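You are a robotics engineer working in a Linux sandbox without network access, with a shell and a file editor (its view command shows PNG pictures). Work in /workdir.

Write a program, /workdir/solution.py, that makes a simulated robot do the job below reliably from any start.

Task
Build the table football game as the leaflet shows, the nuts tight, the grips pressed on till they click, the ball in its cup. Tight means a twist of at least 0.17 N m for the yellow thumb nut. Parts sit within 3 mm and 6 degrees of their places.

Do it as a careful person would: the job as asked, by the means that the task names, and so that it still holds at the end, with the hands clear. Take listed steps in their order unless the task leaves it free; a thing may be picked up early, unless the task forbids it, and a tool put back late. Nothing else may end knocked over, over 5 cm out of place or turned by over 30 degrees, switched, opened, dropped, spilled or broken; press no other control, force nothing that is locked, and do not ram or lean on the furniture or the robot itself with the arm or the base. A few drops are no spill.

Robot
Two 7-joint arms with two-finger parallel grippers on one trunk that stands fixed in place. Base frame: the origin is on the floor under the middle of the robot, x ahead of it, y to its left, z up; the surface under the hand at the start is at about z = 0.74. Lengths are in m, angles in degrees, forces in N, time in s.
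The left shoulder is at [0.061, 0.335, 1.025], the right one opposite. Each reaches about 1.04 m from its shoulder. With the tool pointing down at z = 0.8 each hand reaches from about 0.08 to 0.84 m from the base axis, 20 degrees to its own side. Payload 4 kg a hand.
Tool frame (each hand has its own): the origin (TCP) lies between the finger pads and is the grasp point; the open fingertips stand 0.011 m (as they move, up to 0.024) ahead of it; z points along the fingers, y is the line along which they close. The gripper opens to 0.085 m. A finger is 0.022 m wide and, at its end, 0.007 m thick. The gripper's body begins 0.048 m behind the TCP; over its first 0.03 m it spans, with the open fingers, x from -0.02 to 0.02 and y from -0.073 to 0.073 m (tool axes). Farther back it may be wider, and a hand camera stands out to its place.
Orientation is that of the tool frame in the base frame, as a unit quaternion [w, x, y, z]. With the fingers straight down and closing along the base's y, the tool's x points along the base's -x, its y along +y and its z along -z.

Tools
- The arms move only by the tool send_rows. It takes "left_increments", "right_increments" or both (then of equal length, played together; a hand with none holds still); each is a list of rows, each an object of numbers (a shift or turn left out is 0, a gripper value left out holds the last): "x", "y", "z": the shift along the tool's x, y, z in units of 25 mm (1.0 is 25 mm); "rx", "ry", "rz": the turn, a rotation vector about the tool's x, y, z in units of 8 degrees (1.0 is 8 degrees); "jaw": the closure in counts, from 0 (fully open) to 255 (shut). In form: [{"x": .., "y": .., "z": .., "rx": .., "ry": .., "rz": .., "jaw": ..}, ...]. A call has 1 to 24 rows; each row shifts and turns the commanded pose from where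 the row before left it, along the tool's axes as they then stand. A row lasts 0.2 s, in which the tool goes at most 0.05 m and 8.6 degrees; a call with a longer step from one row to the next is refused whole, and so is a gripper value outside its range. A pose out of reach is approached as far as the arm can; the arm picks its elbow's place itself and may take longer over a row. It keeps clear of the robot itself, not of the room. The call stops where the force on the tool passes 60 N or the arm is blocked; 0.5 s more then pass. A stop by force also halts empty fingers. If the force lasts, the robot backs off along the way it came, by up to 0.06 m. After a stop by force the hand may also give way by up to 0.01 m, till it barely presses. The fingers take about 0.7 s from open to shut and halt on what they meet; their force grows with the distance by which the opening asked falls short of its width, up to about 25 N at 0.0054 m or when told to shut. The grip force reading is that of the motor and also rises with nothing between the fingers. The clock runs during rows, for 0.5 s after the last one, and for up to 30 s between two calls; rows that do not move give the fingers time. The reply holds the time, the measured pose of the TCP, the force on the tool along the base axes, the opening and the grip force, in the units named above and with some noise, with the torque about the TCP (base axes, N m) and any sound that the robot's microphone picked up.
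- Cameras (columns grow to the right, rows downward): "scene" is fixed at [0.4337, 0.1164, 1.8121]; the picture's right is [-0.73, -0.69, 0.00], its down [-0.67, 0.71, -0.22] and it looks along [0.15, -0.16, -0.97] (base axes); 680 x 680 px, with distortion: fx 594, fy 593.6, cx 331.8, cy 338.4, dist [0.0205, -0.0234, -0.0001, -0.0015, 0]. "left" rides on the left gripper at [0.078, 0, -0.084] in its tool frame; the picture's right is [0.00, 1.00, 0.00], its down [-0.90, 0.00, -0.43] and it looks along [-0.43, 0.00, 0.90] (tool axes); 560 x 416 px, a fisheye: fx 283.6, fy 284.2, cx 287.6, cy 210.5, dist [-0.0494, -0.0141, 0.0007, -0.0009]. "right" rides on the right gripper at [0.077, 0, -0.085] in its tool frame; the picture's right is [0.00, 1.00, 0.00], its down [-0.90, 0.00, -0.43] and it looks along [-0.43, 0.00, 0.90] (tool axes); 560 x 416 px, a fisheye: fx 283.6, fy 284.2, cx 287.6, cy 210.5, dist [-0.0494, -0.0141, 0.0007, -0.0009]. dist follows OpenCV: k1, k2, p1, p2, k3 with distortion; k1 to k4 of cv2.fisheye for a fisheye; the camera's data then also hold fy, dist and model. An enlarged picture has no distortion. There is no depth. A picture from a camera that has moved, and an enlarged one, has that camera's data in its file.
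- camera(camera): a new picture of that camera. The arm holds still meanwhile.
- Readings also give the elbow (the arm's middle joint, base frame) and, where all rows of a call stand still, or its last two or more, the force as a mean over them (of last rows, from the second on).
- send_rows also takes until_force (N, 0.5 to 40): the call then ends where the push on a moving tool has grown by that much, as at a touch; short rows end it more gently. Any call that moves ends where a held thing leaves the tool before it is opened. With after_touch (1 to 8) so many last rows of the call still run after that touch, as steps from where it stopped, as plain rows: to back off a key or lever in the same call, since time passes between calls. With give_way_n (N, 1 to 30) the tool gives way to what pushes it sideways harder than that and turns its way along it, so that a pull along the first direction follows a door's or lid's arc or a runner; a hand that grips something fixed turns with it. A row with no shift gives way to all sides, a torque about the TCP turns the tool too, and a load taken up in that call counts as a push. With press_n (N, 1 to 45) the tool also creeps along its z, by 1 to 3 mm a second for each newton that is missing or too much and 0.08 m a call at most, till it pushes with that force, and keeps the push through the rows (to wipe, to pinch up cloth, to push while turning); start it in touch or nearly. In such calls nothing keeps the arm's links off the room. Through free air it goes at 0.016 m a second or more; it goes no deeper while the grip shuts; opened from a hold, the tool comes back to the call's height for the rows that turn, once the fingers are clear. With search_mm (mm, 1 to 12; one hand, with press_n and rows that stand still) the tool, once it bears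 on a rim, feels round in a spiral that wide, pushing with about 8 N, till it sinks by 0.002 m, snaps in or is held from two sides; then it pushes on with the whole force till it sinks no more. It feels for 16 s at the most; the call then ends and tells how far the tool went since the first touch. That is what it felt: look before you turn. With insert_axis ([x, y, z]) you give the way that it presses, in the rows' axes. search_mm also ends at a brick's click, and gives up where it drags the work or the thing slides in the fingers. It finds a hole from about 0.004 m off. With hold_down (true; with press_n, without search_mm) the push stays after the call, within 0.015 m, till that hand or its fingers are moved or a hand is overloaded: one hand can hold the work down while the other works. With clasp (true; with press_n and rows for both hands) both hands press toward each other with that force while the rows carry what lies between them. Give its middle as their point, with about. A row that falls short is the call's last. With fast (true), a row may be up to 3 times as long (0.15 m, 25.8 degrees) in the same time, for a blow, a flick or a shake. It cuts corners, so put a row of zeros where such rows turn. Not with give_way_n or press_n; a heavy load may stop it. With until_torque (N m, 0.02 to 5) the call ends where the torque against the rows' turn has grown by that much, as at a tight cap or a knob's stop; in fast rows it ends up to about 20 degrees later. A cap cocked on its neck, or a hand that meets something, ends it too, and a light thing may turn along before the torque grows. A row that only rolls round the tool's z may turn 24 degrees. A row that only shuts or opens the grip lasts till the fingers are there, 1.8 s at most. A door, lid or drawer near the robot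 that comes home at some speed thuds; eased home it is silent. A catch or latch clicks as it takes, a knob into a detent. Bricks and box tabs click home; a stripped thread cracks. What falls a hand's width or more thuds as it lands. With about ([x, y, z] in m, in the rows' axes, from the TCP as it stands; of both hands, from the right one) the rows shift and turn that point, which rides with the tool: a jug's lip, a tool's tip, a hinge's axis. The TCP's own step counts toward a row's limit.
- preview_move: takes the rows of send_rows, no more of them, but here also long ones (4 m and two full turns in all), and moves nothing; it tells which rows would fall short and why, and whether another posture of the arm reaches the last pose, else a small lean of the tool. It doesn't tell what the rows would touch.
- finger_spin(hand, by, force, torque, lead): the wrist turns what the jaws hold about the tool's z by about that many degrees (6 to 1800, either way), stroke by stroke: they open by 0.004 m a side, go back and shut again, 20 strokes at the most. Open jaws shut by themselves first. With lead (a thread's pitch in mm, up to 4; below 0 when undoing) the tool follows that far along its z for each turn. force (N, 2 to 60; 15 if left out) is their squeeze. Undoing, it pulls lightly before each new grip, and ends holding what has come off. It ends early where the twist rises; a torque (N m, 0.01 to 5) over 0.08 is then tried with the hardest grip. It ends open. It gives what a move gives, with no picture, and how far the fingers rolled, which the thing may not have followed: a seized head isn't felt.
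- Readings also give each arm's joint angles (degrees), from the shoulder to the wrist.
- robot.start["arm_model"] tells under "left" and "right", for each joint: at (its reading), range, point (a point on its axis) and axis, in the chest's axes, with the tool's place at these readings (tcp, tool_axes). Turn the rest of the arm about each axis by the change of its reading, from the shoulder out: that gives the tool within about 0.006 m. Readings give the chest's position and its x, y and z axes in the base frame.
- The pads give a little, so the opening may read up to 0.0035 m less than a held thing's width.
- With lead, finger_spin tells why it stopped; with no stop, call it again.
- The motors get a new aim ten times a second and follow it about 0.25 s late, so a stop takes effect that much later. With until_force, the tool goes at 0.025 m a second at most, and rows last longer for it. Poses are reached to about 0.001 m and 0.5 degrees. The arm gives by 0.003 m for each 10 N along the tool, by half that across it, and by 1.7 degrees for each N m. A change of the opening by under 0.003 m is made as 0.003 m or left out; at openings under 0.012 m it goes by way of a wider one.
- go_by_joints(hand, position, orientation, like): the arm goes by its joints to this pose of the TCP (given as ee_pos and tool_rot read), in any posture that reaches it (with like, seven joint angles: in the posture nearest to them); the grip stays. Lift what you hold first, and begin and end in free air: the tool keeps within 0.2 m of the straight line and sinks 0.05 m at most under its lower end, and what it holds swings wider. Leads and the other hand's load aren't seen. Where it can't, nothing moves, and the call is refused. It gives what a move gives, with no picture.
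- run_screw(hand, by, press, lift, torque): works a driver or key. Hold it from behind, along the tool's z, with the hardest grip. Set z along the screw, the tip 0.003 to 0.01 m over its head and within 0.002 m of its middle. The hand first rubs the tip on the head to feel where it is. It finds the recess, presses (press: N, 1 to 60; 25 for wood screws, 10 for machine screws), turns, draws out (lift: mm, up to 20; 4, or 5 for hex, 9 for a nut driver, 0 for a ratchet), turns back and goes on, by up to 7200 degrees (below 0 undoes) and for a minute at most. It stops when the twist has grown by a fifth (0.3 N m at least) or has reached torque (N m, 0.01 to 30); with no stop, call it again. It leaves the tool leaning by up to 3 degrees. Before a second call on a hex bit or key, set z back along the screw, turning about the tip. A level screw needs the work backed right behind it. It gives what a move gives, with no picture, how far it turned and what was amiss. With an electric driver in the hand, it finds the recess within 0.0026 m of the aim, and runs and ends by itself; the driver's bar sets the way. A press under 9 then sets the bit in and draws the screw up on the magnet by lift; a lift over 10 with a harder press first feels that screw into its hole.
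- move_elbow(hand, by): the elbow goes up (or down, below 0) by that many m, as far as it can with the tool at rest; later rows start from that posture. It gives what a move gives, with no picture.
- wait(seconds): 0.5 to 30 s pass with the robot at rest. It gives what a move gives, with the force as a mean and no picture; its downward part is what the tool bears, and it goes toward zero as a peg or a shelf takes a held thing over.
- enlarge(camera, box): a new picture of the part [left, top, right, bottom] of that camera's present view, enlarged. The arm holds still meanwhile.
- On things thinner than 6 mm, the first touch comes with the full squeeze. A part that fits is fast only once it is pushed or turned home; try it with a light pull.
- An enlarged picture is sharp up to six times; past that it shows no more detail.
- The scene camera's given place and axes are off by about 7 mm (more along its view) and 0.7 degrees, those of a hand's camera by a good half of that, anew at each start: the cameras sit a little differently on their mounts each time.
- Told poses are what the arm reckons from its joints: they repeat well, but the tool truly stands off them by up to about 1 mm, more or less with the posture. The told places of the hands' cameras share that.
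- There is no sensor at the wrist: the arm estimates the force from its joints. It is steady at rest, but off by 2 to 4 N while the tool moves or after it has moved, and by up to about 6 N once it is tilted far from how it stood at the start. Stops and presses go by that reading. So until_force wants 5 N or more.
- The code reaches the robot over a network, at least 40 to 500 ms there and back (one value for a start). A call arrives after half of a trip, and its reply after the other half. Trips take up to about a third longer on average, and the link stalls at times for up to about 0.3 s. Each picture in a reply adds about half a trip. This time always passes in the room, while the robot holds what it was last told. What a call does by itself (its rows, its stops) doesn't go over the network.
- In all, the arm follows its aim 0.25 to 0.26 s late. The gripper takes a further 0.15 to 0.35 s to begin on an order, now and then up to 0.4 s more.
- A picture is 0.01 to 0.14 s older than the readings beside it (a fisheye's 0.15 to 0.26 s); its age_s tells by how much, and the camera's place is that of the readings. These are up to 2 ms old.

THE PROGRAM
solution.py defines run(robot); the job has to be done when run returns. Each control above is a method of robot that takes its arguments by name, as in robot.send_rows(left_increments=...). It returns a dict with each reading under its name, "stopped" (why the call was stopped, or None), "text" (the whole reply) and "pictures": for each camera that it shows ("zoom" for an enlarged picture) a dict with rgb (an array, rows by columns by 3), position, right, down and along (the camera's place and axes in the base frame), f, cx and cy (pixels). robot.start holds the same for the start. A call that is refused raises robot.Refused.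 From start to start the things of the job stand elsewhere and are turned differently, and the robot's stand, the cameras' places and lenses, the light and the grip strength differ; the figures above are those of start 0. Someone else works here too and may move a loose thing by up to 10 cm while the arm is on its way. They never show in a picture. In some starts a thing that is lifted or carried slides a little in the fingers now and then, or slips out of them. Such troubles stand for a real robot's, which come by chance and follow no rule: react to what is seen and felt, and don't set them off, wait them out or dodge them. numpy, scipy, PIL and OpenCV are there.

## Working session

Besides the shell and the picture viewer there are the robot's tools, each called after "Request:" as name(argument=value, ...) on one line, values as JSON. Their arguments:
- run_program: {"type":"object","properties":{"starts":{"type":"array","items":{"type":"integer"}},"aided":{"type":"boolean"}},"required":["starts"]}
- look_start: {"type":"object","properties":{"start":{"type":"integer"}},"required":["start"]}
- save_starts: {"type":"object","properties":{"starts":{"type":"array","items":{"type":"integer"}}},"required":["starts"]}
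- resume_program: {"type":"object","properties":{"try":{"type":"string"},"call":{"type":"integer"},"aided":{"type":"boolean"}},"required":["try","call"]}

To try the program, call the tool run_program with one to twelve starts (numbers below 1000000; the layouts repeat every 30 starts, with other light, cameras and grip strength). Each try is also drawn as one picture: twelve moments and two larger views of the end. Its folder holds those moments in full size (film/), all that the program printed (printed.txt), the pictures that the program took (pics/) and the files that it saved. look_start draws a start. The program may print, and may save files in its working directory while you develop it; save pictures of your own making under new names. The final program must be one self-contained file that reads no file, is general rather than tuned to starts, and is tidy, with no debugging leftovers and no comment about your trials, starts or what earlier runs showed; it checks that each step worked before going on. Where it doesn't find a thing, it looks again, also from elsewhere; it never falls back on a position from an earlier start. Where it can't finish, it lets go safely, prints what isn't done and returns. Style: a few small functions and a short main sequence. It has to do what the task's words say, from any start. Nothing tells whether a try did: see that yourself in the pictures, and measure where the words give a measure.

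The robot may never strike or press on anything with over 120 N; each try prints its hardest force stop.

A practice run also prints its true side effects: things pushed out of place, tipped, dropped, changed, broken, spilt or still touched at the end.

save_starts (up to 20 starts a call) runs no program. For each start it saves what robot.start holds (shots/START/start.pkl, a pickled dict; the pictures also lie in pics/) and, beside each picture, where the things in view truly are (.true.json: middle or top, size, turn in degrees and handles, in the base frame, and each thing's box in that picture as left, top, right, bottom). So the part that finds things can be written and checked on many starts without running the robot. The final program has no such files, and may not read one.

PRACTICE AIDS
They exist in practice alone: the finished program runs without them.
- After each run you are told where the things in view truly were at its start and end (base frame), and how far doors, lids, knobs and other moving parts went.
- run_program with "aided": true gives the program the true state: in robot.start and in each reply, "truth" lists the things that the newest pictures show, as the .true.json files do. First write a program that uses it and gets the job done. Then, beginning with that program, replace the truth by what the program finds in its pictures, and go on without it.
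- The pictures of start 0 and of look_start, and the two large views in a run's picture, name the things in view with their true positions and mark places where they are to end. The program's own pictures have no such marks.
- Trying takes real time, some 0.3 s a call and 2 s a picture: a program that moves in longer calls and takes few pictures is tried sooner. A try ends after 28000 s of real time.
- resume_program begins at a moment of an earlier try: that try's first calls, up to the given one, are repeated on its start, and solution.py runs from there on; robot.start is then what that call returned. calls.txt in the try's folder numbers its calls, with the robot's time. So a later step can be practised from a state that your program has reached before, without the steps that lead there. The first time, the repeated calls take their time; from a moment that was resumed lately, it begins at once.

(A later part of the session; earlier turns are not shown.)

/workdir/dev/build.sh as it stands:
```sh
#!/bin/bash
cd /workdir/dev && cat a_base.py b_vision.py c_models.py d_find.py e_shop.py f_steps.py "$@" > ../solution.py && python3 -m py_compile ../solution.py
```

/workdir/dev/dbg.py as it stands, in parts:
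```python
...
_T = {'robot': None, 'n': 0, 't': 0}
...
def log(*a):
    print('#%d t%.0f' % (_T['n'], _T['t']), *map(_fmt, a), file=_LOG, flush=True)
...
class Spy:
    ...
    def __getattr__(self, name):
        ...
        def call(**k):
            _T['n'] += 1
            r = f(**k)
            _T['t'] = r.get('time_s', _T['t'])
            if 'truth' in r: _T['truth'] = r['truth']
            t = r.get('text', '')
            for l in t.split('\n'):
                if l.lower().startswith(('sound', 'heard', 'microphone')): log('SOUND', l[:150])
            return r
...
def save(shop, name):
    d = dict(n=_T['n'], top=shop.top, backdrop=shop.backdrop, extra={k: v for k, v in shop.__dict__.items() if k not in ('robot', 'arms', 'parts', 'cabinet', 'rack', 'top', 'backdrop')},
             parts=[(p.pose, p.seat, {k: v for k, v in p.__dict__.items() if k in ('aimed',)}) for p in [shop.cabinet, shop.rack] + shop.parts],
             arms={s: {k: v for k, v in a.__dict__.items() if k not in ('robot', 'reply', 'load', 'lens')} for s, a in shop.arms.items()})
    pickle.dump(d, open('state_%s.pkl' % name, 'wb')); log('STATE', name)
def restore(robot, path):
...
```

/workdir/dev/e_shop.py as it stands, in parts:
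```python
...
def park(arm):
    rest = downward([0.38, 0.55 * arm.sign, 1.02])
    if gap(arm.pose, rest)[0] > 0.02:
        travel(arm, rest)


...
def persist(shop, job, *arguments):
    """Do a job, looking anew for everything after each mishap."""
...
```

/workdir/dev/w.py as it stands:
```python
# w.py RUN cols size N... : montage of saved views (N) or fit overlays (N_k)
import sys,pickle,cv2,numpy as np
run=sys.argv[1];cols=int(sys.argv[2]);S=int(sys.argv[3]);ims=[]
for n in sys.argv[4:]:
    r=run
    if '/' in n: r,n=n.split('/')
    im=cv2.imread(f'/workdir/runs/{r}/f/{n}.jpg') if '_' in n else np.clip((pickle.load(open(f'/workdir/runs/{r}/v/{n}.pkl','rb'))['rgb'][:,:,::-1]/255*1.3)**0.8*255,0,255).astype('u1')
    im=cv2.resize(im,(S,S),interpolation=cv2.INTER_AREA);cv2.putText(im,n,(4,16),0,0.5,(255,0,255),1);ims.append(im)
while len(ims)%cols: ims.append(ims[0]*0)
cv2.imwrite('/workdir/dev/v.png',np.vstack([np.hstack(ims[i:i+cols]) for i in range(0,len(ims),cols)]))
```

```bash
cd /workdir/runs; cut -c1-300 018_start0/log.txt
```

```text
#335 t0 way thumb nut 0.8679 [0.0 0.0 28.4 y-30.0] [-130.0 86.0 76.0 y90.0]
#340 t857 inspect thumb nut 0.09607 [697.7 -535.9 740.0 y27.3] (0.0007779,1.077)
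#342 t859 inspect thumb nut 0.2788 [697.8 -535.8 740.0 y29.7] (0.0007453,3.533)
#347 t869 grasp thumb nut 0.0249 24
#349 t874 cabinet 0.7604 [531.5 -71.4 740.1 y-90.0] [ 0.16 -1.19 -0.03]
#350 t874 hold thumb nut 0.2058 0.4355 [-0.98  0.05 -0.05] [-0.    0.19 -0.  ]
#354 t882 down r [617.9 58.8 850.4 y-30.0 s0.5] off [0. 0. 0.] F [-0.1  0.7  2.9] T [-0.25, -0.01, 0.1] o 0.0249 24.6 J [ 32  63 -11  38  10  80 -69] stopped in row 8 (right hand): the force on the tool changed by as much as was asked; the commanded pose now lies on the row's line, as far along as t
#354 t882 short by [0.12 0.32 5.6 ]
#355 t943 spin r [619.3 58.2 848.1 y-131.2 s0.3] off [ 1.4 -0.6 -2.3] F [-0.3 -0.4  1.2] T [-0.12, -0.02, 0.05] o 0.0377 0.1 J [  40   63   19   40  -18   80 -159] None fingers rolled: 820.0 strokes: 6
#356 t1003 spin r [619.4 58.5 846.0 y-131.9 s0.2] off [ 1.5 -0.3 -4.4] F [ 0.1 -1.5  1.5] T [0.16, -0.09, 0.01] o 0.0377 0 J [  42   63   23   40  -21   79 -158] None fingers rolled: 720.0 strokes: 5
#357 t1069 spin r [619.2 58.2 843.7 y9.4 s1.0] off [ 1.3 -0.6 -6.7] F [ 0.  -1.1  1.7] T [0.01, -0.07, 0.01] o 0.0377 0 J [ 34  64   0  37   0  80 -25] the twist at the wrist rose to the torque asked for fingers rolled: 630.0 strokes: 6
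#360 t1072 seated thumb nut 0.4918 0.7029 [ 0.58 -0.04 -1.63] [0. 0. 0.]
#360 t1072 STATE 9
#363 t1078 inspect thumb nut 0.4893 [851.9 -392.2 740.0 y27.1] (0.00106,1.002)
#368 t1087 grasp thumb nut 0.0249 24
#370 t1091 hold thumb nut 0.2961 0.4609 [ 0.46 -0.33 -0.33] [0.01 0.83 0.  ]
#373 t1098 way thumb nut 0.3018 [0.0 0.0 28.4 y-30.0] [130.0 -86.0 76.0 y-120.0]
#378 t1106 inspect thumb nut 0.2944 [717.8 -419.7 740.0 y26.7] (0.001851,0.555)
#380 t1108 inspect thumb nut 0.3603 [717.8 -419.5 740.0 y27.9] (0.001838,1.763)
#385 t1117 grasp thumb nut 0.0249 24
#387 t1123 cabinet 0.83 [533.8 -71.5 739.8 y-90.3] [ 0.02  2.26 -0.27]
#388 t1123 hold thumb nut 0.3527 0.5 [ 0.6   0.41 -0.05] [-0.02  0.74 -0.  ]
#392 t1130 down r [446.8 -201.6 851.0 y119.9 s0.8] off [0. 0. 0.] F [-0.2 -0.6  2.7] T [0.13, -0.21, 0.08] o 0.0249 25.3 J [-14  38 -50 109  39  51  65] stopped in row 7 (right hand): the force on the tool changed by as much as was asked; the commanded pose now lies on the row's line, as far along a
#392 t1130 short by [-0.04 -0.29  6.24]
#393 t1196 spin r [446.5 -202.0 849.3 y169.2 s0.5] off [-0.3 -0.4 -1.7] F [ 0.1 -0.7  0.9] T [-0.1, 0.02, 0.03] o 0.0377 0 J [  54   37   54  112  -38   51 -172] None fingers rolled: 1030.0 strokes: 6
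#394 t1256 spin r [446.8 -202.7 849.3 y159.1 s0.1] off [ 0.  -1.1 -1.7] F [-0.3 -0.7  1.7] T [-0.1, -0.06, 0.06] o 0.0377 0 J [  59   41   62  112  -44   56 -175] None fingers rolled: 730.0 strokes: 5
#395 t1308 spin r [445.7 -202.3 848.6 y-39.5 s0.4] off [-1.1 -0.7 -2.4] F [ 0.8 -0.1  1.2] T [-0.16, 0.08, 0.01] o 0.0377 0 J [ 29  29  15 111 -11  42 -46] the twist at the wrist rose to the torque asked for fingers rolled: 424.0 strokes: 5
#398 t1310 seated thumb nut 0.6198 0.5585 [0.09 1.52 1.89] [-0.01  0.    0.  ]
#398 t1310 STATE 10
#398 t1310 way thumb nut 0.2102 [0.0 0.0 28.4 y0.0] [130.0 86.0 76.0 y-150.0]
#403 t1320 inspect thumb nut 0.275 [613.1 -328.1 740.0 y24.1] (0.001086,1.656)
#405 t1322 inspect thumb nut 0.3546 [613.3 -328.1 740.0 y24.5] (0.000946,1.269)
#410 t1331 grasp thumb nut 0.0249 24
#412 t1336 cabinet 0.9073 [532.1 -71.5 739.5 y-90.1] [ 0.06 -1.73 -0.3 ]
#413 t1336 hold thumb nut 0.3535 0.4797 [0.56 0.17 0.03] [-0.01  0.34  0.  ]
#417 t1344 down r [618.0 -202.3 851.1 y119.9 s0.7] off [0. 0. 0.] F [ 0.6 -0.8  3.9] T [-0.13, 0.03, 0.08] o 0.0249 24.8 J [ -6  51 -38  74  33  65  85] stopped in row 8 (right hand): the force on the tool changed by as much as was asked; the commanded pose now lies on the row's line, as far along a
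#417 t1344 short by [0.07 0.04 6.43]
#418 t1409 spin r [618.6 -202.5 849.2 y179.4 s0.4] off [ 0.6 -0.2 -1.9] F [ 0.1 -0.8  1.9] T [-0.1, -0.11, 0.0] o 0.0377 0 J [  34   51   42   75  -34   67 -170] None fingers rolled: 1020.0 strokes: 6
#419 t1481 spin r [618.7 -202.9 847.4 y179.3 s0.3] off [ 0.7 -0.6 -3.7] F [ 1.2 -1.   1.2] T [-0.05, 0.11, 0.01] o 0.0377 0.1 J [  34   51   43   76  -36   66 -169] None fingers rolled: 900.0 strokes: 6
#420 t1520 spin r [618.7 -202.9 848.2 y-22.3 s0.3] off [ 0.7 -0.6 -2.9] F [ 0.6 -1.7  1.1] T [0.08, 0.04, -0.02] o 0.0377 0 J [ 15  46   5  74  -4  60 -32] the twist at the wrist rose to the torque asked for fingers rolled: 245.0 strokes: 4
#423 t1523 seated thumb nut 0.575 0.8411 [-0.47  0.08 -0.05] [-0. -0. -0.]
#423 t1523 STATE 11
#426 t1527 ends (0.8491,-169.8) (0.6674,10.21)
#426 t1527 inspect red grip 0.8491 [787.8 -298.2 749.3 y-169.8] (0.0008848,0.14)
#431 t1536 grasp red grip 0.0188 18.5
#433 t1541 hold red grip 0.81 1 [ 0.07 -0.25 -0.5 ] [-0.    0.16  0.08]
#436 t1548 way red grip 0.1425 [4.0 -0.0 18.2 y180.0] [-97.5 -136.5 58.5 y-90.0]
#441 t1555 ends (0.8266,145.1) (0.6389,-34.92)
#441 t1555 inspect red grip 0.8266 [719.6 -281.0 749.3 y145.1] (0.00109,0.2537)
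#446 t1564 grasp red grip 0.0183 18.5
#448 t1568 cabinet 0.9587 [532.5 -72.3 739.6 y-90.2] [0.8  0.46 0.08]
#449 t1568 hold red grip 0.7308 0.992 [ 0.99 -0.19 -0.64] [ 0.02 -0.61  0.04]
#452 t1575 back red defence rod 3.493e-05 [-124.0 -5.9 12.7 y180.0 s25.0]
#457 t1588 rod backed l [657.0 30.0 810.6 y-0.5 s25.1] off [ 0.   0.4 -4. ] F [ 1.  -0.3 -0.6] T [0.07, 0.2, -0.14] o 0 19.6 J [  6  59 -21  64  -8  52 -12] None
#460 t1590 [24.95 -0.67 -0.26] [-0.7 -1.4  0. ] [ 1.  -0.3 -0.7] [657.0 30.0 810.7 y-0.5 s25.1]
#461 t1592 [23.15 -0.67  0.24] [-0.4 -1.8  1.4] [ 1.  -0.3 -0.6] [657.0 30.0 810.7 y-0.5 s25.1]
#462 t1594 [21.35 -0.88  0.24] [-1.3 -1.5  0.9] [ 1.  -0.3 -0.6] [657.0 30.0 810.7 y-0.5 s25.1]
#463 t1595 [19.65 -0.69  0.14] [-0.9 -0.9  1.5] [ 1.  -0.4 -0.5] [657.0 30.1 810.7 y-0.5 s25.1]
#464 t1597 [17.45 -0.8   0.34] [-0.7 -0.5  1.1] [ 0.9 -0.4 -0.6] [657.0 30.0 810.7 y-0.5 s25.1]
#465 t1598 [15.75 -0.8   0.44] [-1.4 -1.6  1.4] [ 0.9 -0.5 -0.6] [657.0 30.0 810.7 y-0.5 s25.1]
#466 t1600 [13.35 -0.81  0.65] [-1.  -0.7  1. ] [ 1.  -0.3 -0.5] [657.0 30.0 810.7 y-0.5 s25.1]
#467 t1602 [10.95 -0.41  0.65] [-1.2 -1.4  0.8] [ 1.  -0.4 -0.6] [657.0 30.0 810.7 y-0.5 s25.1]
#468 t1603 [ 9.75 -0.53  0.55] [-1.7 -1.2  0.6] [ 1.  -0.5 -0.6] [657.0 30.0 810.7 y-0.5 s25.1]
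#469 t1605 [ 7.75 -0.74  0.65] [-1.3 -0.5  1.9] [ 1.1 -0.4 -0.6] [657.0 30.0 810.7 y-0.5 s25.1]
#470 t1606 [ 5.05 -0.65  0.55] [-0.7 -0.3  1.4] [ 1.  -0.4 -0.5] [657.0 30.0 810.7 y-0.5 s25.1]
#471 t1608 [ 3.35 -0.35  0.35] [-1.4 -0.9  0.7] [ 1.  -0.4 -0.5] [657.0 30.0 810.7 y-0.5 s25.1]
#472 t1610 [ 1.69 -0.66  0.64] [-1.5 -0.9  0.6] [ 1.4 -0.6 -0.5] [657.1 30.1 810.7 y-0.5 s25.1]
#473 t1611 [ 0.32 -0.57  0.43] [-2.8 -0.5  1.7] [ 3.   0.1 -0.8] [658.3 30.2 811.2 y-0.5 s25.1]
#474 t1613 [-0.64 -0.87  0.22] [-4.9 -0.5  1.6] [ 2.9 -1.5 -0.7] [659.2 30.6 811.5 y-0.5 s25.1]
#475 t1614 [-1.84 -0.57  0.12] [-5.2  0.   1.9] [ 3.9 -1.2 -0.6] [660.1 30.7 811.9 y-0.4 s25.2]
#476 t1616 [-2.71 -0.95 -0.09] [-8.3 -0.3  1.7] [ 5.8 -1.  -0.7] [660.7 31.1 812.4 y-0.4 s25.2]
#477 t1618 [-3.67 -1.2  -0.2 ] [-9.3 -0.6  0.9] [ 6.8 -2.8 -0.1] [661.5 31.2 812.8 y-0.4 s25.2]
#479 t1620 back r [390.6 25.8 816.0 y0.0 s0.6] off [-0.8  0.3  0.1] F [-1.3 -0.5  1.3] T [0.17, 0.1, 0.12] o 0.0183 24.6 J [ 30  42 -27  96  25  47 -69] None
#479 t1620 [ 0.85 -0.28  0.12] [-1.3 -0.5  1.3] [ 2.9 -0.2 -1. ] [657.6 30.3 811.2 y-0.5 s25.1]
#483 t1624 seated red grip 0.9848 0.6428 [-0.68 -0.88 -0.12] [-2.28  0.04  0.17]
#483 t1624 STATE 12
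#484 t1630 way red grip 0.07871 [4.0 -0.0 18.2 y180.0] [32.5 -136.5 58.5 y-90.0]
#487 t1635 ends (0.8074,-159.7) (0.6186,20.3)
#487 t1635 inspect red grip 0.8074 [622.2 -450.3 749.3 y-159.7] (0.0007786,0.2845)
#492 t1644 grasp red grip 0.0188 18.5
#494 t1649 cabinet 0.8957 [532.8 -72.0 739.4 y-90.1] [-0.31  0.3  -0.22]
#495 t1649 hold red grip 0.7522 0.9922 [ 0.65 -0.05 -0.46] [0.02 0.25 0.08]
#498 t1656 back red attack rod 0.000626 [-124.0 -5.9 12.7 y180.0 s25.0]
#503 t1668 rod backed l [656.8 -98.3 811.1 y0.1 s25.0] off [ 1.5  0.7 -1.7] F [ 0.4 -1.3 -0.5] T [0.32, 0.04, 0.09] o 0 20.3 J [ 19  66 -22  48  -3  56 -25] None
#506 t1673 touch r [392.0 -104.2 816.0 y0.2 s0.4] off [-1.9  0.4 -0.1] F [-5.2 -1.4  2.4] T [-0.01, -0.35, -0.09] o 0.0183 24.8 J [ 13  36 -30 112  28  40 -60] None
#506 t1673 [-0.77 -0.18  0.01] [-5.2 -1.4  2.4] [ 2.8  0.  -0.1] [658.9 -98.0 811.0 y-0.2 s25.0]
#507 t1679 SOUND heard: snap
#507 t1679 press r [410.9 -106.0 816.1 y0.7 s9.1] off [0. 0. 0.] F [-1.7 -1.8  1. ] T [0.11, -0.1, -0.13] o 0.0183 24.8 J [  8  42 -34 101  22  51 -50] stopped in row 4 (right hand): it sank and bears again, or is held from two sides; the commanded pose is now the measured one the right tool went si
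#507 t1679 [-16.87   1.58  -0.44] [-1.7 -1.8  1. ] [-0.4 -0.7 -0.8] [671.9 -94.9 814.7 y0.5 s25.5]
#509 t1681 back r [390.7 -104.7 816.1 y0.2 s0.5] off [-0.5 -0.3  0.1] F [ 2.1 -1.1  1.1] T [-0.02, 0.52, -0.04] o 0.0183 24.9 J [ 13  36 -30 112  26  39 -59] None
#509 t1681 [0.57 0.21 0.1 ] [ 2.1 -1.1  1.1] [ 0.1 -1.  -0.5] [671.8 -94.7 814.6 y0.5 s25.5]
#514 t1688 seated red grip 0.9949 0.717 [ 1.21 -0.38  0.63] [ 0.11 -0.01 -0.02]
#514 t1688 STATE 13
#515 t1694 way blue grip 1.701 [4.0 0.0 18.2 y0.0] [-32.5 136.5 58.5 y90.0 s22.5]
#519 t1701 ends (0.6734,149.8) (0.8975,-30.21)
#519 t1701 inspect blue grip 0.8975 [712.3 -347.2 749.3 y-30.2] (0.0005995,179.7)
#519 t1701 TROUBLE the blue grip lies the other way round
#525 t1711 way blue grip 0.9234 [4.0 0.0 18.2 y0.0] [-32.5 136.5 58.5 y90.0 s22.5]
#530 t1726 ends (0.8576,-30.19) (0.5658,149.8)
#530 t1726 inspect blue grip 0.8576 [712.0 -347.5 749.3 y-30.2] (0.0004046,0.02222)
#535 t1735 grasp blue grip 0.0188 18.5
#537 t1739 cabinet 0.9655 [529.5 -71.2 739.4 y-89.8] [-0.83 -3.34  0.01]
#538 t1739 hold blue grip 0.6235 0.8281 [ 1.19 -0.05 -0.  ] [ 0.02 -0.6  -0.06]
#541 t1746 back blue attack rod 1.112e-05 [-124.0 5.9 12.7 y0.0 s25.0]
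#546 t1759 rod backed l [405.3 -33.2 810.2 y0.2 s25.1] off [-0.1  1.2  0.2] F [0.2 0.1 0.1] T [0.09, 0.06, 0.04] o 0 20.3 J [ 15  41 -28 111  -9  16 -26] None
#549 t1762 [25.56 -0.23 -0.16] [-1.1 -1.5  0.4] [0.2 0.1 0. ] [405.3 -33.2 810.3 y0.2 s25.1]
#550 t1763 [23.46 -0.11 -0.43] [ 0.4 -1.2 -0.1] [0.2 0.  0.1] [405.4 -33.2 810.3 y0.2 s25.1]
#551 t1765 [21.96 -0.15 -0.52] [-0.4 -0.9  0.5] [0.2 0.  0.1] [405.3 -33.2 810.3 y0.2 s25.1]
#552 t1767 [19.36 -0.42 -0.41] [ 0.2 -0.7  0.9] [0.3 0.1 0.1] [405.3 -33.2 810.3 y0.2 s25.1]
#553 t1769 [17.86 -0.38 -0.32] [ 0.7 -1.7  0.7] [0.1 0.  0.1] [405.3 -33.2 810.3 y0.2 s25.1]
#554 t1770 [15.16  0.13 -0.42] [ 0.8 -1.3  0.3] [0.2 0.1 0.1] [405.4 -33.2 810.3 y0.2 s25.1]
#555 t1772 [13.26 -0.14 -0.31] [ 1.4 -1.3 -0.6] [0.2 0.1 0.1] [405.3 -33.2 810.3 y0.2 s25.1]
#556 t1774 [10.96 -0.07 -0.67] [ 1.3 -1.6  0.1] [0.1 0.1 0. ] [405.4 -33.2 810.3 y0.2 s25.1]
#557 t1776 [ 9.47  0.24 -0.47] [ 1.4 -1.   0.3] [0.2 0.  0. ] [405.3 -33.2 810.3 y0.2 s25.1]
#558 t1778 [ 7.67  0.24 -0.47] [ 0.2 -1.7  0.9] [0.3 0.1 0.1] [405.4 -33.2 810.3 y0.2 s25.1]
#559 t1779 [ 5.1   0.1  -0.31] [ 0.3 -0.5  0.9] [0.2 0.1 0.2] [405.3 -33.2 810.3 y0.2 s25.1]
#560 t1781 [ 3.66 -0.1  -0.55] [ 0.7 -1.6  2.1] [0.2 0.1 0.2] [405.3 -33.2 810.3 y0.2 s25.1]
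#561 t1783 [ 1.3   0.2  -0.35] [ 1.7 -0.3  1.8] [-1.1  0.2  0.1] [404.9 -33.2 810.3 y0.4 s25.1]
#562 t1785 [ 0.67 -0.43 -0.32] [ 2.4 -0.8  0.5] [-2.  -1.1  0.2] [404.1 -33.2 810.1 y0.2 s25.1]
#563 t1786 [-0.29 -0.58  0.6 ] [ 3.9 -0.4  0.6] [-3.2 -1.4 -0.1] [403.4 -33.3 810.0 y0.2 s25.1]
#564 t1788 [-1.61 -0.33  0.92] [ 6.3 -1.2  0.9] [-5.7 -0.6  1. ] [401.9 -33.4 809.8 y0.1 s25.1]
#565 t1790 [-2.47 -0.23  1.32] [ 7.5 -0.8  0.1] [-6.5  0.6  1.3] [401.2 -33.6 809.9 y0.1 s25.0]
#566 t1792 [-3.54 -0.45  1.3 ] [ 8.5 -0.5  0.5] [-7.6  0.6  1.8] [400.2 -33.5 809.8 y0.0 s25.0]
#568 t1794 back r [669.4 -45.1 814.4 y0.0 s22.3] off [ 1.   0.3 -0.4] F [ 0.1 -1.1  1.6] T [0.04, -0.35, -0.19] o 0.0188 24.9 J [  2  61 -33  61   9  54 -22] None
#568 t1794 [ 1.07  0.03 -0.51] [ 0.1 -1.1  1.6] [-2.9 -0.9  0. ] [404.2 -33.3 810.1 y0.4 s25.1]
#572 t1799 seated blue grip 0.7854 0.7563 [0.2  0.02 0.41] [-8.1   0.02 -0.14]
#572 t1799 STATE 14
#573 t1804 way blue grip 1.338 [4.0 -0.0 18.2 y180.0] [97.5 136.5 58.5 y90.0]
#576 t1809 ends (0.5683,171.4) (0.8497,-8.58)
#576 t1809 inspect blue grip 0.8497 [528.9 -409.6 749.3 y-8.6] (0.0004863,179.9)
#576 t1809 TROUBLE the blue grip lies the other way round
#582 t1819 way blue grip 0.5104 [4.0 0.0 18.2 y0.0] [97.5 136.5 58.5 y90.0]
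#585 t1823 ends (0.8421,-8.582) (0.5665,171.4)
#585 t1823 inspect blue grip 0.8421 [528.7 -409.5 749.3 y-8.6] (0.000217,0.00157)
#590 t1832 grasp blue grip 0.0183 18.5
#592 t1836 cabinet 0.875 [529.0 -65.9 739.4 y-89.8] [-5.32 -0.43  0.03]
#593 t1836 hold blue grip 0.6987 0.8833 [ 0.52 -0.21 -0.15] [ 0.01  0.03 -0.07]
#596 t1843 back blue defence rod 0.00524 [-124.0 5.9 12.7 y0.0 s25.0]
#601 t1856 rod backed l [405.6 -157.8 810.7 y0.1 s25.1] off [-0.5  1.1  0.4] F [-0.5  0.  -0.8] T [0.11, 0.01, 0.0] o 0 19.7 J [ 30  47 -26  95   4  22 -49] None
#604 t1859 touch r [686.7 -162.6 816.3 y0.6 s0.4] off [0. 0. 0.] F [ 0.6 -1.4  1.3] T [0.08, -0.12, 0.05] o 0.0183 24.9 J [  6  61 -24  54  22  69 -26] stopped in row 8 (right hand): the force on the tool changed by as much as was asked; the commanded pose now lies on the row's line, as far along as
#604 t1859 [17.75  0.58  0.66] [ 0.6 -1.4  1.3] [-0.7 -1.6 -0.6] [401.4 -158.3 810.8 y-0.2 s25.1]
#605 t1864 press r [673.3 -164.4 821.4 y2.4 s8.2] off [0. 0. 0.] F [ 1.9 -1.1  1.1] T [0.08, -0.13, 0.09] o 0.0183 24.4 J [  5  53 -23  71  25  53 -29] stopped in row 4 (right hand): it sank and bears again, or is held from two sides; the commanded pose is now the measured one the right tool went si
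#605 t1864 [ 6.85 -1.12  5.51] [ 1.9 -1.1  1.1] [-0.8 -1.   0.6] [391.1 -158.3 810.5 y-0.9 s24.9]
#608 t1868 back r [673.8 -165.0 818.0 y0.1 s0.6] off [0. 0. 0.] F [11.2 -2.4  2.6] T [0.05, -0.19, 0.12] o 0.0183 24.5 J [  5  58 -23  59  22  66 -27] None
#608 t1868 [ 4.99 -1.83  2.34] [11.2 -2.4  2.6] [-4.2  0.7  0.6] [389.2 -158.2 810.0 y-1.1 s25.0]
#614 t1878 seated blue grip 0.1006 -0.1813 [-0.88  1.29  0.01] [-1.29  0.   -0.01]
#614 t1878 STATE 15
#615 t1884 way red score bar 0.3193 [-0.0 -0.0 44.3 y180.0] [-146.0 0.0 64.0 y-90.0]
#618 t1888 inspect red score bar 0.5062 [501.3 -504.8 740.0 y135.4] (0.0003623,0.09342)
#623 t1898 grasp red score bar 0.0139 14
#625 t1903 cabinet 0.6765 [527.7 -72.2 739.5 y-91.2] [ 6.33 -1.41  0.08]
#626 t1903 hold red score bar 0.1214 0.411 [ 0.24 -0.24 -0.02] [ 0.   -0.69 -0.09]
#629 t1908 above r [530.9 73.2 865.6 y-1.1 s0.8] off [0.1 0.5 0.5] F [-0.5 -0.8  1.5] T [0.09, -0.26, -0.09] o 0.0139 24.5 J [ 30  53 -25  60  22  70 -54] None
#630 t1911 down r [530.7 73.5 849.5 y-1.1 s0.7] off [0. 0. 0.] F [-0.3 -0.6  3.9] T [0.13, -0.13, 0.0] o 0.0139 24.6 J [ 30  54 -24  62  22  68 -55] stopped in row 10 (right hand): the force on the tool changed by as much as was asked; the commanded pose now lies on the row's line, as far along as t
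#630 t1911 short by [ 0.34 -0.02  0.91]
#633 t1914 seated red score bar 0.7207 0.3774 [ 3.45  0.06 -1.78] [ 0.13 -4.91  0.28]
#633 t1914 STATE 16
#633 t1914 way blue score bar 0.3432 [0.0 0.0 44.3 y0.0] [146.0 0.0 64.0 y90.0]
#636 t1921 inspect blue score bar 0.5683 [597.5 -554.2 740.0 y58.6] (0.0005383,0.1581)
#641 t1930 grasp blue score bar 0.0139 14
#643 t1934 cabinet 0.5889 [527.1 -71.8 739.5 y-91.5] [-0.34 -0.58  0.07]
#644 t1934 hold blue score bar 0.1383 0.4557 [-0.8  -0.37 -0.04] [ 0.01 -3.52 -0.02]
#647 t1940 above r [523.2 -218.4 863.3 y-1.6 s3.7] off [-1.2 -1.  -2.3] F [-1.5 -3.8  0.6] T [0.01, 0.03, 0.06] o 0.0139 24.7 J [  5  33 -14  99  12  46 -26] None
#648 t1942 down r [524.4 -218.0 849.7 y-1.5 s3.6] off [0. 0. 0.] F [-0.2 -1.1  1.2] T [-0.16, -0.06, -0.01] o 0.0139 24.7 J [  5  34 -13 100  12  44 -26] stopped in row 10 (right hand): the force on the tool changed by as much as was asked; the commanded pose now lies on the row's line, as far along
#648 t1942 short by [0.57 0.2  2.17]
#651 t1946 seated blue score bar 0.5574 0.5268 [-1.06 -0.52  3.06] [ 0.03  4.62 -0.24]
#651 t1946 STATE 17
#652 t1950 TROUBLE the small ball can't be moved
```

```bash
cd /workdir/dev; python3 w.py 018_start0 4 380 592_0 537_0 458 459 626_0 644_0 651_0 350_0
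```

```text
(no output)
```

View /workdir/dev/v.png

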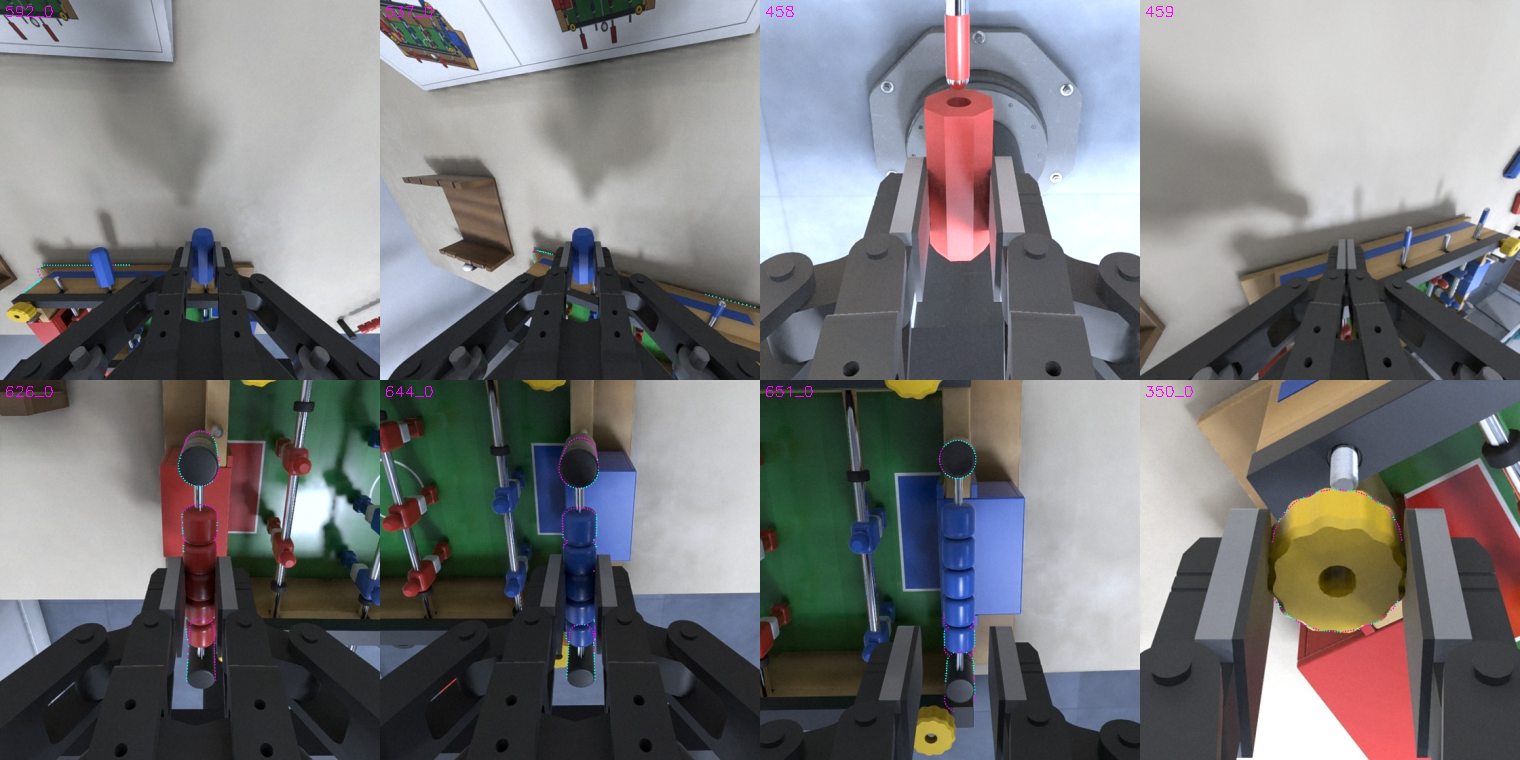

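```bash
cd /workdir/dev && python3 - <<'E'
s=open('dbg.py').read()
s=s.replace("    if not tr: return ''\n","    if not tr: return ''\n    tr = tr['things'] if isinstance(tr, dict) else tr\n").replace("'middle' in t","'centre' in t").replace("t['middle']","t['centre']").replace("('name', 'middle', 'box', 'size', 'handles')","('name', 'centre', 'box', 'size', 'handles', 'foot_top_z')")
s=s.replace("            if 'truth' in r:","            if name == 'finger_spin' and not _T.get('keys'): _T['keys'] = 1; log('KEYS', [k for k in r if not k.startswith(('left', 'right'))])\n            if 'truth' in r:")
open('dbg.py','w').write(s)
s=open('f_steps.py').read()
s=s.replace('arm.reply["fingers rolled"]','arm.reply.get("fingers rolled", 0)')
open('f_steps.py','w').write(s)
E
cat > x3.py <<'E'
SNUG=0.3;MAXT=2
def run(robot):
    shop=restore(robot,'018_start0/state_11.pkl')
    for i in (12,14,15,13,16,17,18):
        p=shop.parts[i]
        persist(shop,{'nut':screw_nut,'grip':press_grip}.get(p.kind,mount),p)
        save(shop,str(i))
    for a in shop.arms.values(): park(a)
E
./build.sh dbg.py x3.py
```

```text
(no output)
```

Request:
resume_program(try="018_start0", call=423, aided=true)

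```text
start 0: the program ran to its end; ended at 2017 s after 283 calls; force stops 0; side effects: none; picture: runs/019_start0/film.png
truly, at the start (base frame, m): football cabinet middle [0.683, -0.043, 0.784], turned -88.0 degrees; red defence rod middle [0.663, 0.234, 0.783], turned -90.0 degrees; blue attack rod middle [0.686, 0.194, 0.783], turned 90.0 degrees; red attack rod middle [0.663, 0.326, 0.783], turned -90.0 degrees; blue defence rod middle [0.686, 0.286, 0.783], turned 90.0 degrees; red goal middle [0.89, -0.215, 0.766], turned 156.0 degrees; red score bar middle [0.501, -0.505, 0.757], turned -135.0 degrees; top rail middle [0.464, -0.017, 0.746], turned 95.0 degrees; blue goal middle [0.548, -0.305, 0.766], turned 161.0 degrees; blue score bar middle [0.464, -0.246, 0.757], turned -31.0 degrees; top rail middle [0.533, -0.057, 0.746], turned -92.0 degrees; small ball middle [0.573, 0.26, 0.795], turned -90.0 degrees; red rod grip middle [0.788, -0.298, 0.749], turned -80.0 degrees; blue rod grip middle [0.712, -0.348, 0.749], turned 60.0 degrees; red rod grip middle [0.622, -0.45, 0.749], turned -70.0 degrees; blue rod grip middle [0.529, -0.41, 0.749], turned 81.0 degrees
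truly, at the end (base frame, m): football cabinet middle [0.518, -0.072, 0.784], turned -90.0 degrees; red defence rod middle [0.524, 0.025, 0.786], turned -90.0 degrees; blue attack rod middle [0.542, -0.04, 0.786], turned 90.0 degrees; red attack rod middle [0.523, -0.105, 0.786], turned -90.0 degrees; blue defence rod middle [0.542, -0.17, 0.786], turned 90.0 degrees; red goal middle [0.533, 0.085, 0.778], turned 90.0 degrees; red score bar middle [0.533, 0.074, 0.821], turned -90.0 degrees; top rail middle [0.446, -0.073, 0.81], turned 90.0 degrees; blue goal middle [0.533, -0.229, 0.778], turned -90.0 degrees; blue score bar middle [0.533, -0.218, 0.821], turned -90.0 degrees; top rail middle [0.618, -0.073, 0.81], turned 90.0 degrees; small ball middle [0.425, -0.072, 0.795], turned -91.0 degrees; red rod grip middle [0.397, 0.026, 0.798], turned -90.0 degrees; blue rod grip middle [0.669, -0.039, 0.798], turned 90.0 degrees; red rod grip middle [0.397, -0.105, 0.798], turned -90.0 degrees; blue rod grip middle [0.668, -0.171, 0.798], turned 90.0 degrees
```

```bash
cd /workdir/runs; cut -c1-200 019_start0/log.txt | grep -v "inspect\|grasp"
```

```text
#423 t0 relocate red grip 0.5455 [8.7 -0.0 17.6 y180.0 s15.0] [720.0 -282.0 749.2 y145.3]
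#433 t1538 hold red grip 0.7214 1 0.8288 [ 0.61 -0.52 -0.59] [ 0.03  0.15 -0.08] TRUE [-0.36 -0.24 -0.24] {'yaw': -80.0, 'tilt': 90}
#435 t1546 set down r [712.5 -277.7 766.7 y-34.7 s14.7] off [0. 0. 0.] F [ 1.3 -0.3  3.5] T [-0.03, 0.01, 0.2] o 0.0183 24.7 J [ 16  56  13  72  -1  41 -44] stopped in row 2 (right hand): the force on
#437 t1549 way red grip 0.1199 [4.0 -0.0 18.2 y180.0] [-97.5 -136.5 58.5 y-90.0]
#449 t1567 hold red grip 0.997 0.9999 0.8205 [ 0.38  0.1  -0.41] [ 0.01 -0.22  0.04] TRUE [-0.8   0.46 -0.04] {'yaw': -124.0, 'tilt': 90}
#453 t1574 cabinet 0.8822 [532.7 -71.7 739.5 y-90.1] [ 0.21  0.65 -0.04]
#454 t1574 hold red grip 0.7919 0.9998 0.7519 [ 1.09 -0.33 -0.9 ] [ 0.02 -0.22  0.04] TRUE [ 0.95  0.01 -0.32] {'yaw': -90.0, 'tilt': 90}
#462 t1593 rod backed l [655.9 31.4 811.1 y-0.4 s25.0] off [ 0.   0.4 -2.7] F [ 0.2  0.1 -0.4] T [0.16, 0.08, -0.05] o 0 19.3 J [  6  59 -21  64  -7  52 -12] None
#464 t1597 slid on r [389.9 25.6 815.6 y0.0 s0.3] off [0.1 0.7 0.1] F [-4.1  0.1  1.8] T [-0.12, -0.23, 0.05] o 0.0183 25 J [ 30  43 -27  96  25  48 -68] None
#464 t1597 out by [1.53 0.09 0.43]
#465 t1599 squeeze right [390.8 25.8 815.6 y-0.0 s0.3] [-6.5 -0.6  2.8]
#466 t1600 squeeze left [656.6 31.5 811.6 y-0.2 s25.1] [ 8.2 -1.7  0.2]
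#467 t1602 squeeze right [391.0 26.0 815.4 y0.1 s0.4] [-11.   -1.5   4. ]
#468 t1603 squeeze left [656.7 31.3 812.9 y-0.1 s25.2] [12.7 -3.8 -1.1]
#469 t1604 squeeze right [390.9 26.1 815.4 y0.2 s0.5] [-15.6  -2.1   5.3]
#470 t1606 squeeze left [656.6 31.8 813.7 y0.0 s25.3] [17.3 -4.5 -0.9]
#471 t1607 SOUND heard: snap
#471 t1607 squeeze right [392.1 26.1 815.2 y0.2 s0.6] [-18.3  -2.3   6.4]
#483 t1624 seated red grip 0.9899 0.8142 0.9904 0.5488 [-1.14 -0.29  1.34] [-0.56  0.13  0.37]
#483 t1624 STATE 12
#484 t1629 way blue grip 1.713 [4.0 0.0 18.2 y0.0] [-32.5 136.5 58.5 y90.0 s22.5]
#488 t1637 TROUBLE the blue grip lies the other way round
#492 t1643 way blue grip 0.9356 [4.0 0.0 18.2 y0.0] [-32.5 136.5 58.5 y90.0 s22.5]
#504 t1668 hold blue grip 0.9946 0.9972 0.8785 [ 0.27  0.08 -0.  ] [ 0.01 -0.44 -0.06] TRUE [ 0.72  1.22 -0.05] {'yaw': 60.0, 'tilt': 90}
#508 t1676 cabinet 0.8383 [532.5 -71.6 739.6 y-90.1] [-0.14 -0.22  0.17]
#509 t1676 hold blue grip 0.8715 0.9505 0.7777 [ 0.39 -0.26 -0.26] [ 0.02 -0.27 -0.04] TRUE [-0.31 -0.28 -0.42] {'yaw': 90.0, 'tilt': 90}
#517 t1695 rod backed l [409.2 -33.1 811.0 y-0.0 s25.0] off [ 0.8  0.  -2.8] F [-0.9  0.4 -0.7] T [0.07, 0.0, -0.05] o 0 20.7 J [ 14  41 -28 110  -9  18 -26] None
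#519 t1699 slid on r [672.8 -46.4 814.9 y0.1 s22.5] off [ 0.1 -0.2 -0.2] F [ 1.8 -2.1  0.4] T [0.26, 0.04, 0.14] o 0.0188 24.9 J [  1  63 -36  60  12  56 -23] None
#519 t1699 out by [ 0.84 -0.14  0.3 ]
#520 t1700 squeeze right [671.4 -46.6 815.7 y0.0 s22.6] [ 3.8 -1.5  0.8]
#521 t1702 squeeze left [407.9 -33.4 810.6 y-0.2 s25.0] [-5.9  0.4  1.3]
#522 t1703 squeeze right [671.0 -47.3 816.8 y-0.1 s22.6] [ 8.4 -0.2  0.3]
#523 t1704 squeeze left [407.6 -33.1 810.8 y-0.4 s25.0] [-9.3  0.3  2.6]
#524 t1706 squeeze right [670.6 -47.6 817.9 y-0.2 s22.6] [11.4  0.5  0.4]
#525 t1707 squeeze left [407.6 -33.2 810.6 y-0.5 s24.9] [-13.2   1.    2.1]
#526 t1708 SOUND heard: snap
#526 t1708 squeeze right [669.0 -47.6 818.2 y-0.4 s22.8] [16.   0.9 -0.3]
#538 t1725 seated blue grip 0.8878 0.8938 0.8858 0.8269 [ 0.29 -0.17  0.43] [ 0.04 -0.15  0.05]
#538 t1725 STATE 14
#539 t1730 way blue grip 1.317 [4.0 -0.0 18.2 y180.0] [97.5 136.5 58.5 y90.0]
#542 t1736 TROUBLE the blue grip lies the other way round
#546 t1742 way blue grip 0.533 [4.0 0.0 18.2 y0.0] [97.5 136.5 58.5 y90.0]
#556 t1756 hold blue grip 0.7924 0.9993 0.8596 [ 0.02 -0.37 -0.4 ] [ 0.02 -0.41 -0.09] TRUE [ 0.28 -0.23  0.35] {'yaw': 82.0, 'tilt': 90}
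#560 t1764 cabinet 0.7985 [532.7 -71.8 739.5 y-90.1] [ 0.19  0.17 -0.09]
#561 t1764 hold blue grip 0.8471 0.9333 0.7535 [ 0.04 -0.32 -0.3 ] [ 0.02  0.31 -0.07] TRUE [-0.17  0.25  0.45] {'yaw': 90.0, 'tilt': 89}
#569 t1784 rod backed l [408.8 -163.3 811.3 y0.1 s25.1] off [ 1.1 -0.5 -1.7] F [-0.2 -0.4 -0.1] T [0.2, 0.04, 0.07] o 0 20.2 J [ 31  47 -25  93   1  24 -47] None
#571 t1787 slid on r [675.3 -170.2 816.2 y-0.5 s0.5] off [-0.   0.5 -0.1] F [ 3.2 -3.6  0.6] T [0.11, 0.13, 0.09] o 0.0183 25.3 J [  3  59 -28  58  26  68 -30] None
#571 t1787 out by [ 1.61 -0.35  0.2 ]
#572 t1789 squeeze right [673.3 -170.3 816.2 y-0.3 s0.6] [ 7.2 -2.   1.7]
#573 t1790 squeeze left [407.5 -163.3 811.3 y-0.2 s25.0] [-6.4 -1.7  0.3]
#574 t1792 squeeze right [672.9 -170.5 817.4 y-0.3 s0.9] [10.1 -1.6  1.2]
#575 t1793 squeeze left [407.2 -163.3 810.9 y-0.4 s24.9] [-11.3   0.6   1.9]
#576 t1794 squeeze right [672.5 -170.4 819.0 y-0.5 s1.5] [14.8 -1.5  0.9]
#577 t1796 squeeze left [406.9 -163.4 810.9 y-0.6 s24.5] [-13.5   1.5   1.7]
#578 t1797 SOUND heard: snap
#578 t1797 squeeze right [671.5 -170.7 820.0 y-0.5 s1.6] [17.2 -1.4  1. ]
#590 t1814 seated blue grip 0.8824 0.4194 0.9048 0.6669 [-0.69 -0.64  0.69] [-0.65 -0.18  0.36]
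#590 t1814 STATE 15
#591 t1820 way red grip 0.06552 [4.0 -0.0 18.2 y180.0] [32.5 -136.5 58.5 y-90.0]
#601 t1836 hold red grip 0.9676 0.9997 0.8151 [ 0.1  -0.26 -0.4 ] [0.02 0.29 0.05] TRUE [-1.14  0.18 -0.56] {'yaw': -70.0, 'tilt': 90}
#605 t1843 cabinet 0.8579 [532.7 -71.8 739.4 y-90.1] [-0.01  0.05 -0.13]
#606 t1843 hold red grip 0.835 0.9987 0.7563 [ 0.04 -0.37 -0.83] [0.02 0.52 0.04] TRUE [-0.56  0.4  -0.13] {'yaw': -90.0, 'tilt': 90}
#614 t1863 rod backed l [656.2 -98.7 810.4 y0.0 s24.6] off [ 0.7  1.  -2.4] F [ 0.6 -1.4 -0.3] T [0.37, 0.23, 0.04] o 0 20.4 J [ 20  65 -21  48  -4  56 -25] None
#616 t1866 slid on r [390.6 -104.6 815.5 y-0.1 s0.3] off [-1.1  0.7 -0.9] F [-3.3 -1.6  2.7] T [0.03, -0.32, -0.06] o 0.0183 25.2 J [ 14  36 -29 112  26  39 -59] None
#616 t1866 out by [1.35 0.09 0.07]
#617 t1868 squeeze right [392.1 -104.5 815.7 y0.0 s0.5] [-5.3 -2.1  2.9]
#618 t1869 squeeze left [657.0 -97.7 811.8 y0.2 s24.7] [ 6.9 -0.8  0.5]
#619 t1871 squeeze right [392.5 -104.3 815.8 y-0.0 s0.7] [-10.2  -3.1   4.2]
#620 t1872 squeeze left [657.9 -97.8 812.8 y0.4 s24.7] [11.2 -2.6 -0.8]
#621 t1873 squeeze right [392.7 -104.3 815.8 y0.1 s1.1] [-14.7  -2.5   5.4]
#622 t1875 squeeze left [657.9 -97.3 814.0 y0.6 s24.9] [17.  -5.4 -1.2]
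#623 t1876 SOUND heard: snap
#623 t1876 squeeze right [393.9 -104.6 815.4 y0.1 s1.3] [-17.5  -1.4   6.5]
#635 t1893 seated red grip 0.9747 0.6156 0.9955 0.458 [-0.76  0.6   1.79] [-0.71  1.07 -0.18]
#635 t1893 STATE 13
#636 t1898 way red score bar 0.3188 [-0.0 -0.0 44.3 y180.0] [-146.0 0.0 64.0 y-90.0]
#646 t1914 hold red score bar 0.5368 0.5283 0.4503 [ 0.32  0.06 -0.01] [ 0.   -0.34  0.01] TRUE [-0.07  0.36 -0.4 ] {'yaw': -135.0, 'tilt': 0}
#650 t1922 cabinet 0.7982 [532.5 -71.6 739.5 y-90.1] [-0.18 -0.22  0.06]
#651 t1922 hold red score bar 0.4018 0.4706 0.3536 [ 0.25 -0.18  0.27] [ 0.   -1.95 -0.01] TRUE [ 0.07  0.65 -0.3 ] {'yaw': -90.0, 'tilt': 0}
#655 t1930 down r [533.1 74.1 847.9 y-0.0 s0.5] off [0. 0. 0.] F [-0.1 -1.4  3.7] T [-0.04, -0.09, 0.01] o 0.0139 24.8 J [ 28  56 -29  60  25  70 -54] stopped in row 11 (right hand): the force on the 
#655 t1930 short by [-0.04 -0.29  0.6 ]
#658 t1933 seated red score bar 0.5398 0.488 0.5418 0.3146 [-0.23 -0.11 -0.01] [ 0.09 -0.19  0.12]
#658 t1933 STATE 16
#658 t1933 way blue score bar 0.343 [0.0 0.0 44.3 y0.0] [146.0 0.0 64.0 y90.0]
#668 t1951 hold blue score bar 0.6559 0.7379 0.6902 [ 0.27 -0.24  0.29] [-0.   -0.52 -0.09] TRUE [-0.96 -0.    0.3 ] {'yaw': -31.0, 'tilt': 0}
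#672 t1958 cabinet 0.8183 [532.5 -71.5 739.7 y-90.0] [-0.07 -0.03  0.2 ]
#673 t1958 hold blue score bar 0.2996 0.5081 0.298 [-0.47 -0.55 -0.1 ] [ 0.01 -3.29 -0.06] TRUE [-1.07 -0.5  -0.6 ] {'yaw': -90.0, 'tilt': 1}
#677 t1967 down r [533.2 -218.3 848.4 y0.1 s2.9] off [0. 0. 0.] F [-0.6 -1.2  3. ] T [-0.02, 0.1, 0.04] o 0.0139 24.6 J [ -5  39 -30  97  25  48 -35] stopped in row 11 (right hand): the force on the t
#677 t1967 short by [ 0.3  -0.2   0.75]
#680 t1970 seated blue score bar 0.7037 0.5586 0.6893 0.5549 [-0.21  0.03  0.09] [0.32 1.46 0.12]
#680 t1970 STATE 17
#681 t1974 way small ball 4.094 [0.0 0.0 23.2 y0.0] [0.0 -108.0 55.5 y90.0]
#690 t1990 rim l [572.5 260.4 817.2 y0.7 s0.4] off [0. 0. 0.] F [-1.2  1.3  1.8] T [-0.07, 0.14, -0.05] o 0.0229 0.2 J [ -2  44 -15  89  13  49 -19] stopped in row 8 (left hand): the force on the tool
#693 t1993 hold small ball 0.04362 0.04362 -0.09231 [0. 0. 0.] [ 0. -0. -0.] TRUE [ 1.01 -0.12  0.2 ] {'yaw': -90.0, 'tilt': 0}
#697 t2000 cabinet 0.8305 [532.4 -72.3 739.8 y-90.0] [ 0.74 -0.03  0.1 ]
#698 t2000 hold small ball 0.4783 0.4637 0.1712 [-0.95  0.55 -0.76] [-0.02  3.28  0.  ] TRUE [-0.03  0.74 -0.3 ] {'yaw': -91.0, 'tilt': 1}
#702 t2008 down l [424.8 -72.1 817.4 y-0.1 s0.2] off [0. 0. 0.] F [-1.5  1.   0.8] T [-0.12, 0.03, -0.03] o 0.0188 24.7 J [ 40  46 -14  83  13  52 -58] stopped in row 11 (left hand): the force on the 
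#702 t2008 short by [0.42 0.22 0.1 ]
#705 t2011 seated small ball 0.3286 0.237 0.3473 0.9992 [ 1.06 -0.33  0.37] [-0.03 -0.02 -0.04]
#705 t2011 STATE 18
```

View /workdir/runs/019_start0/film.png

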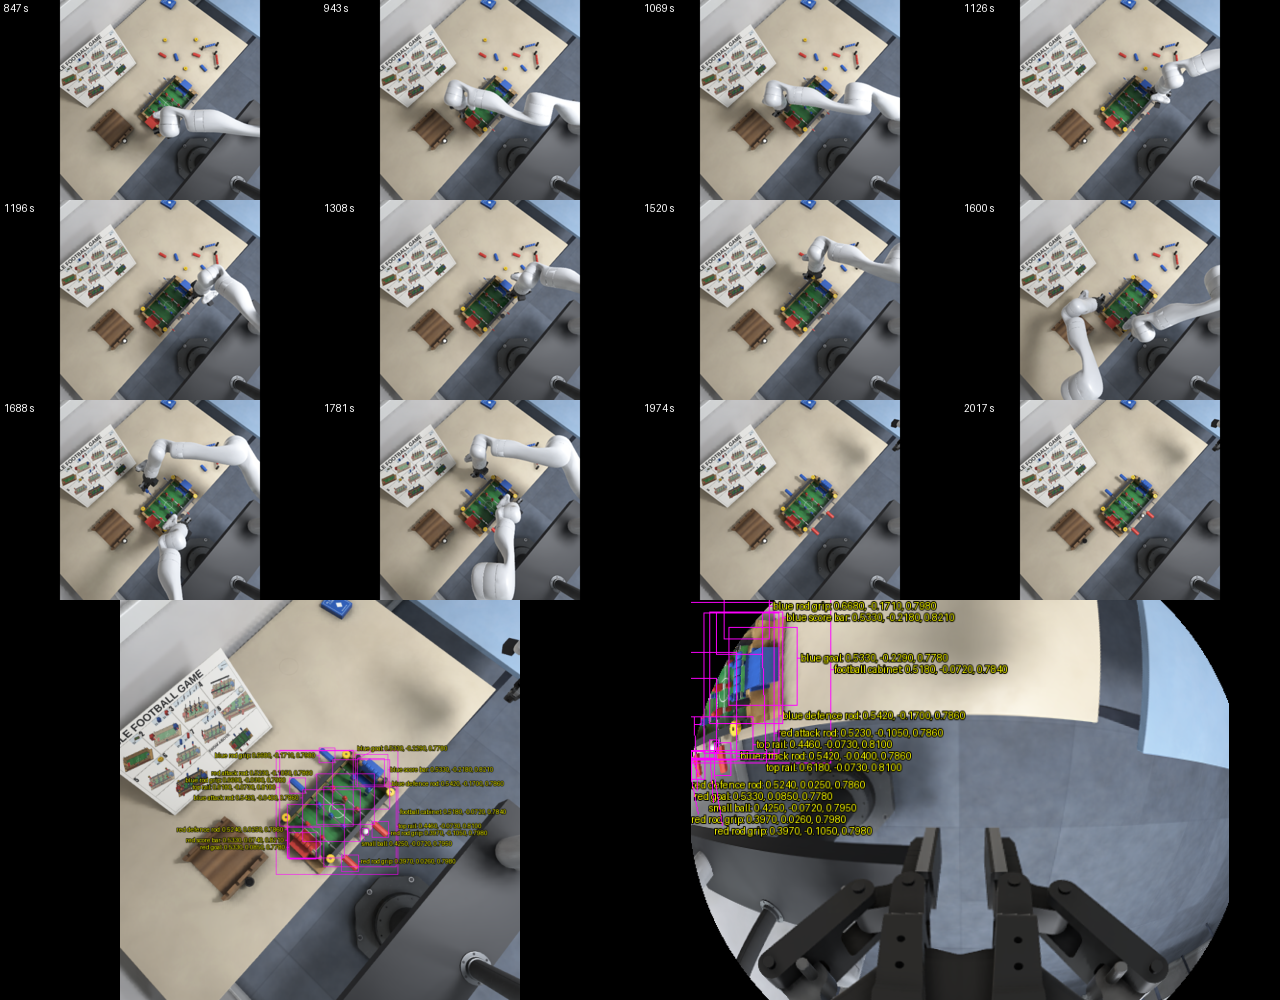

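```bash
cd /workdir/dev; python3 w.py 019_start0 4 380 693 698_0 705_0 646_0
```

```text
(no output)
```

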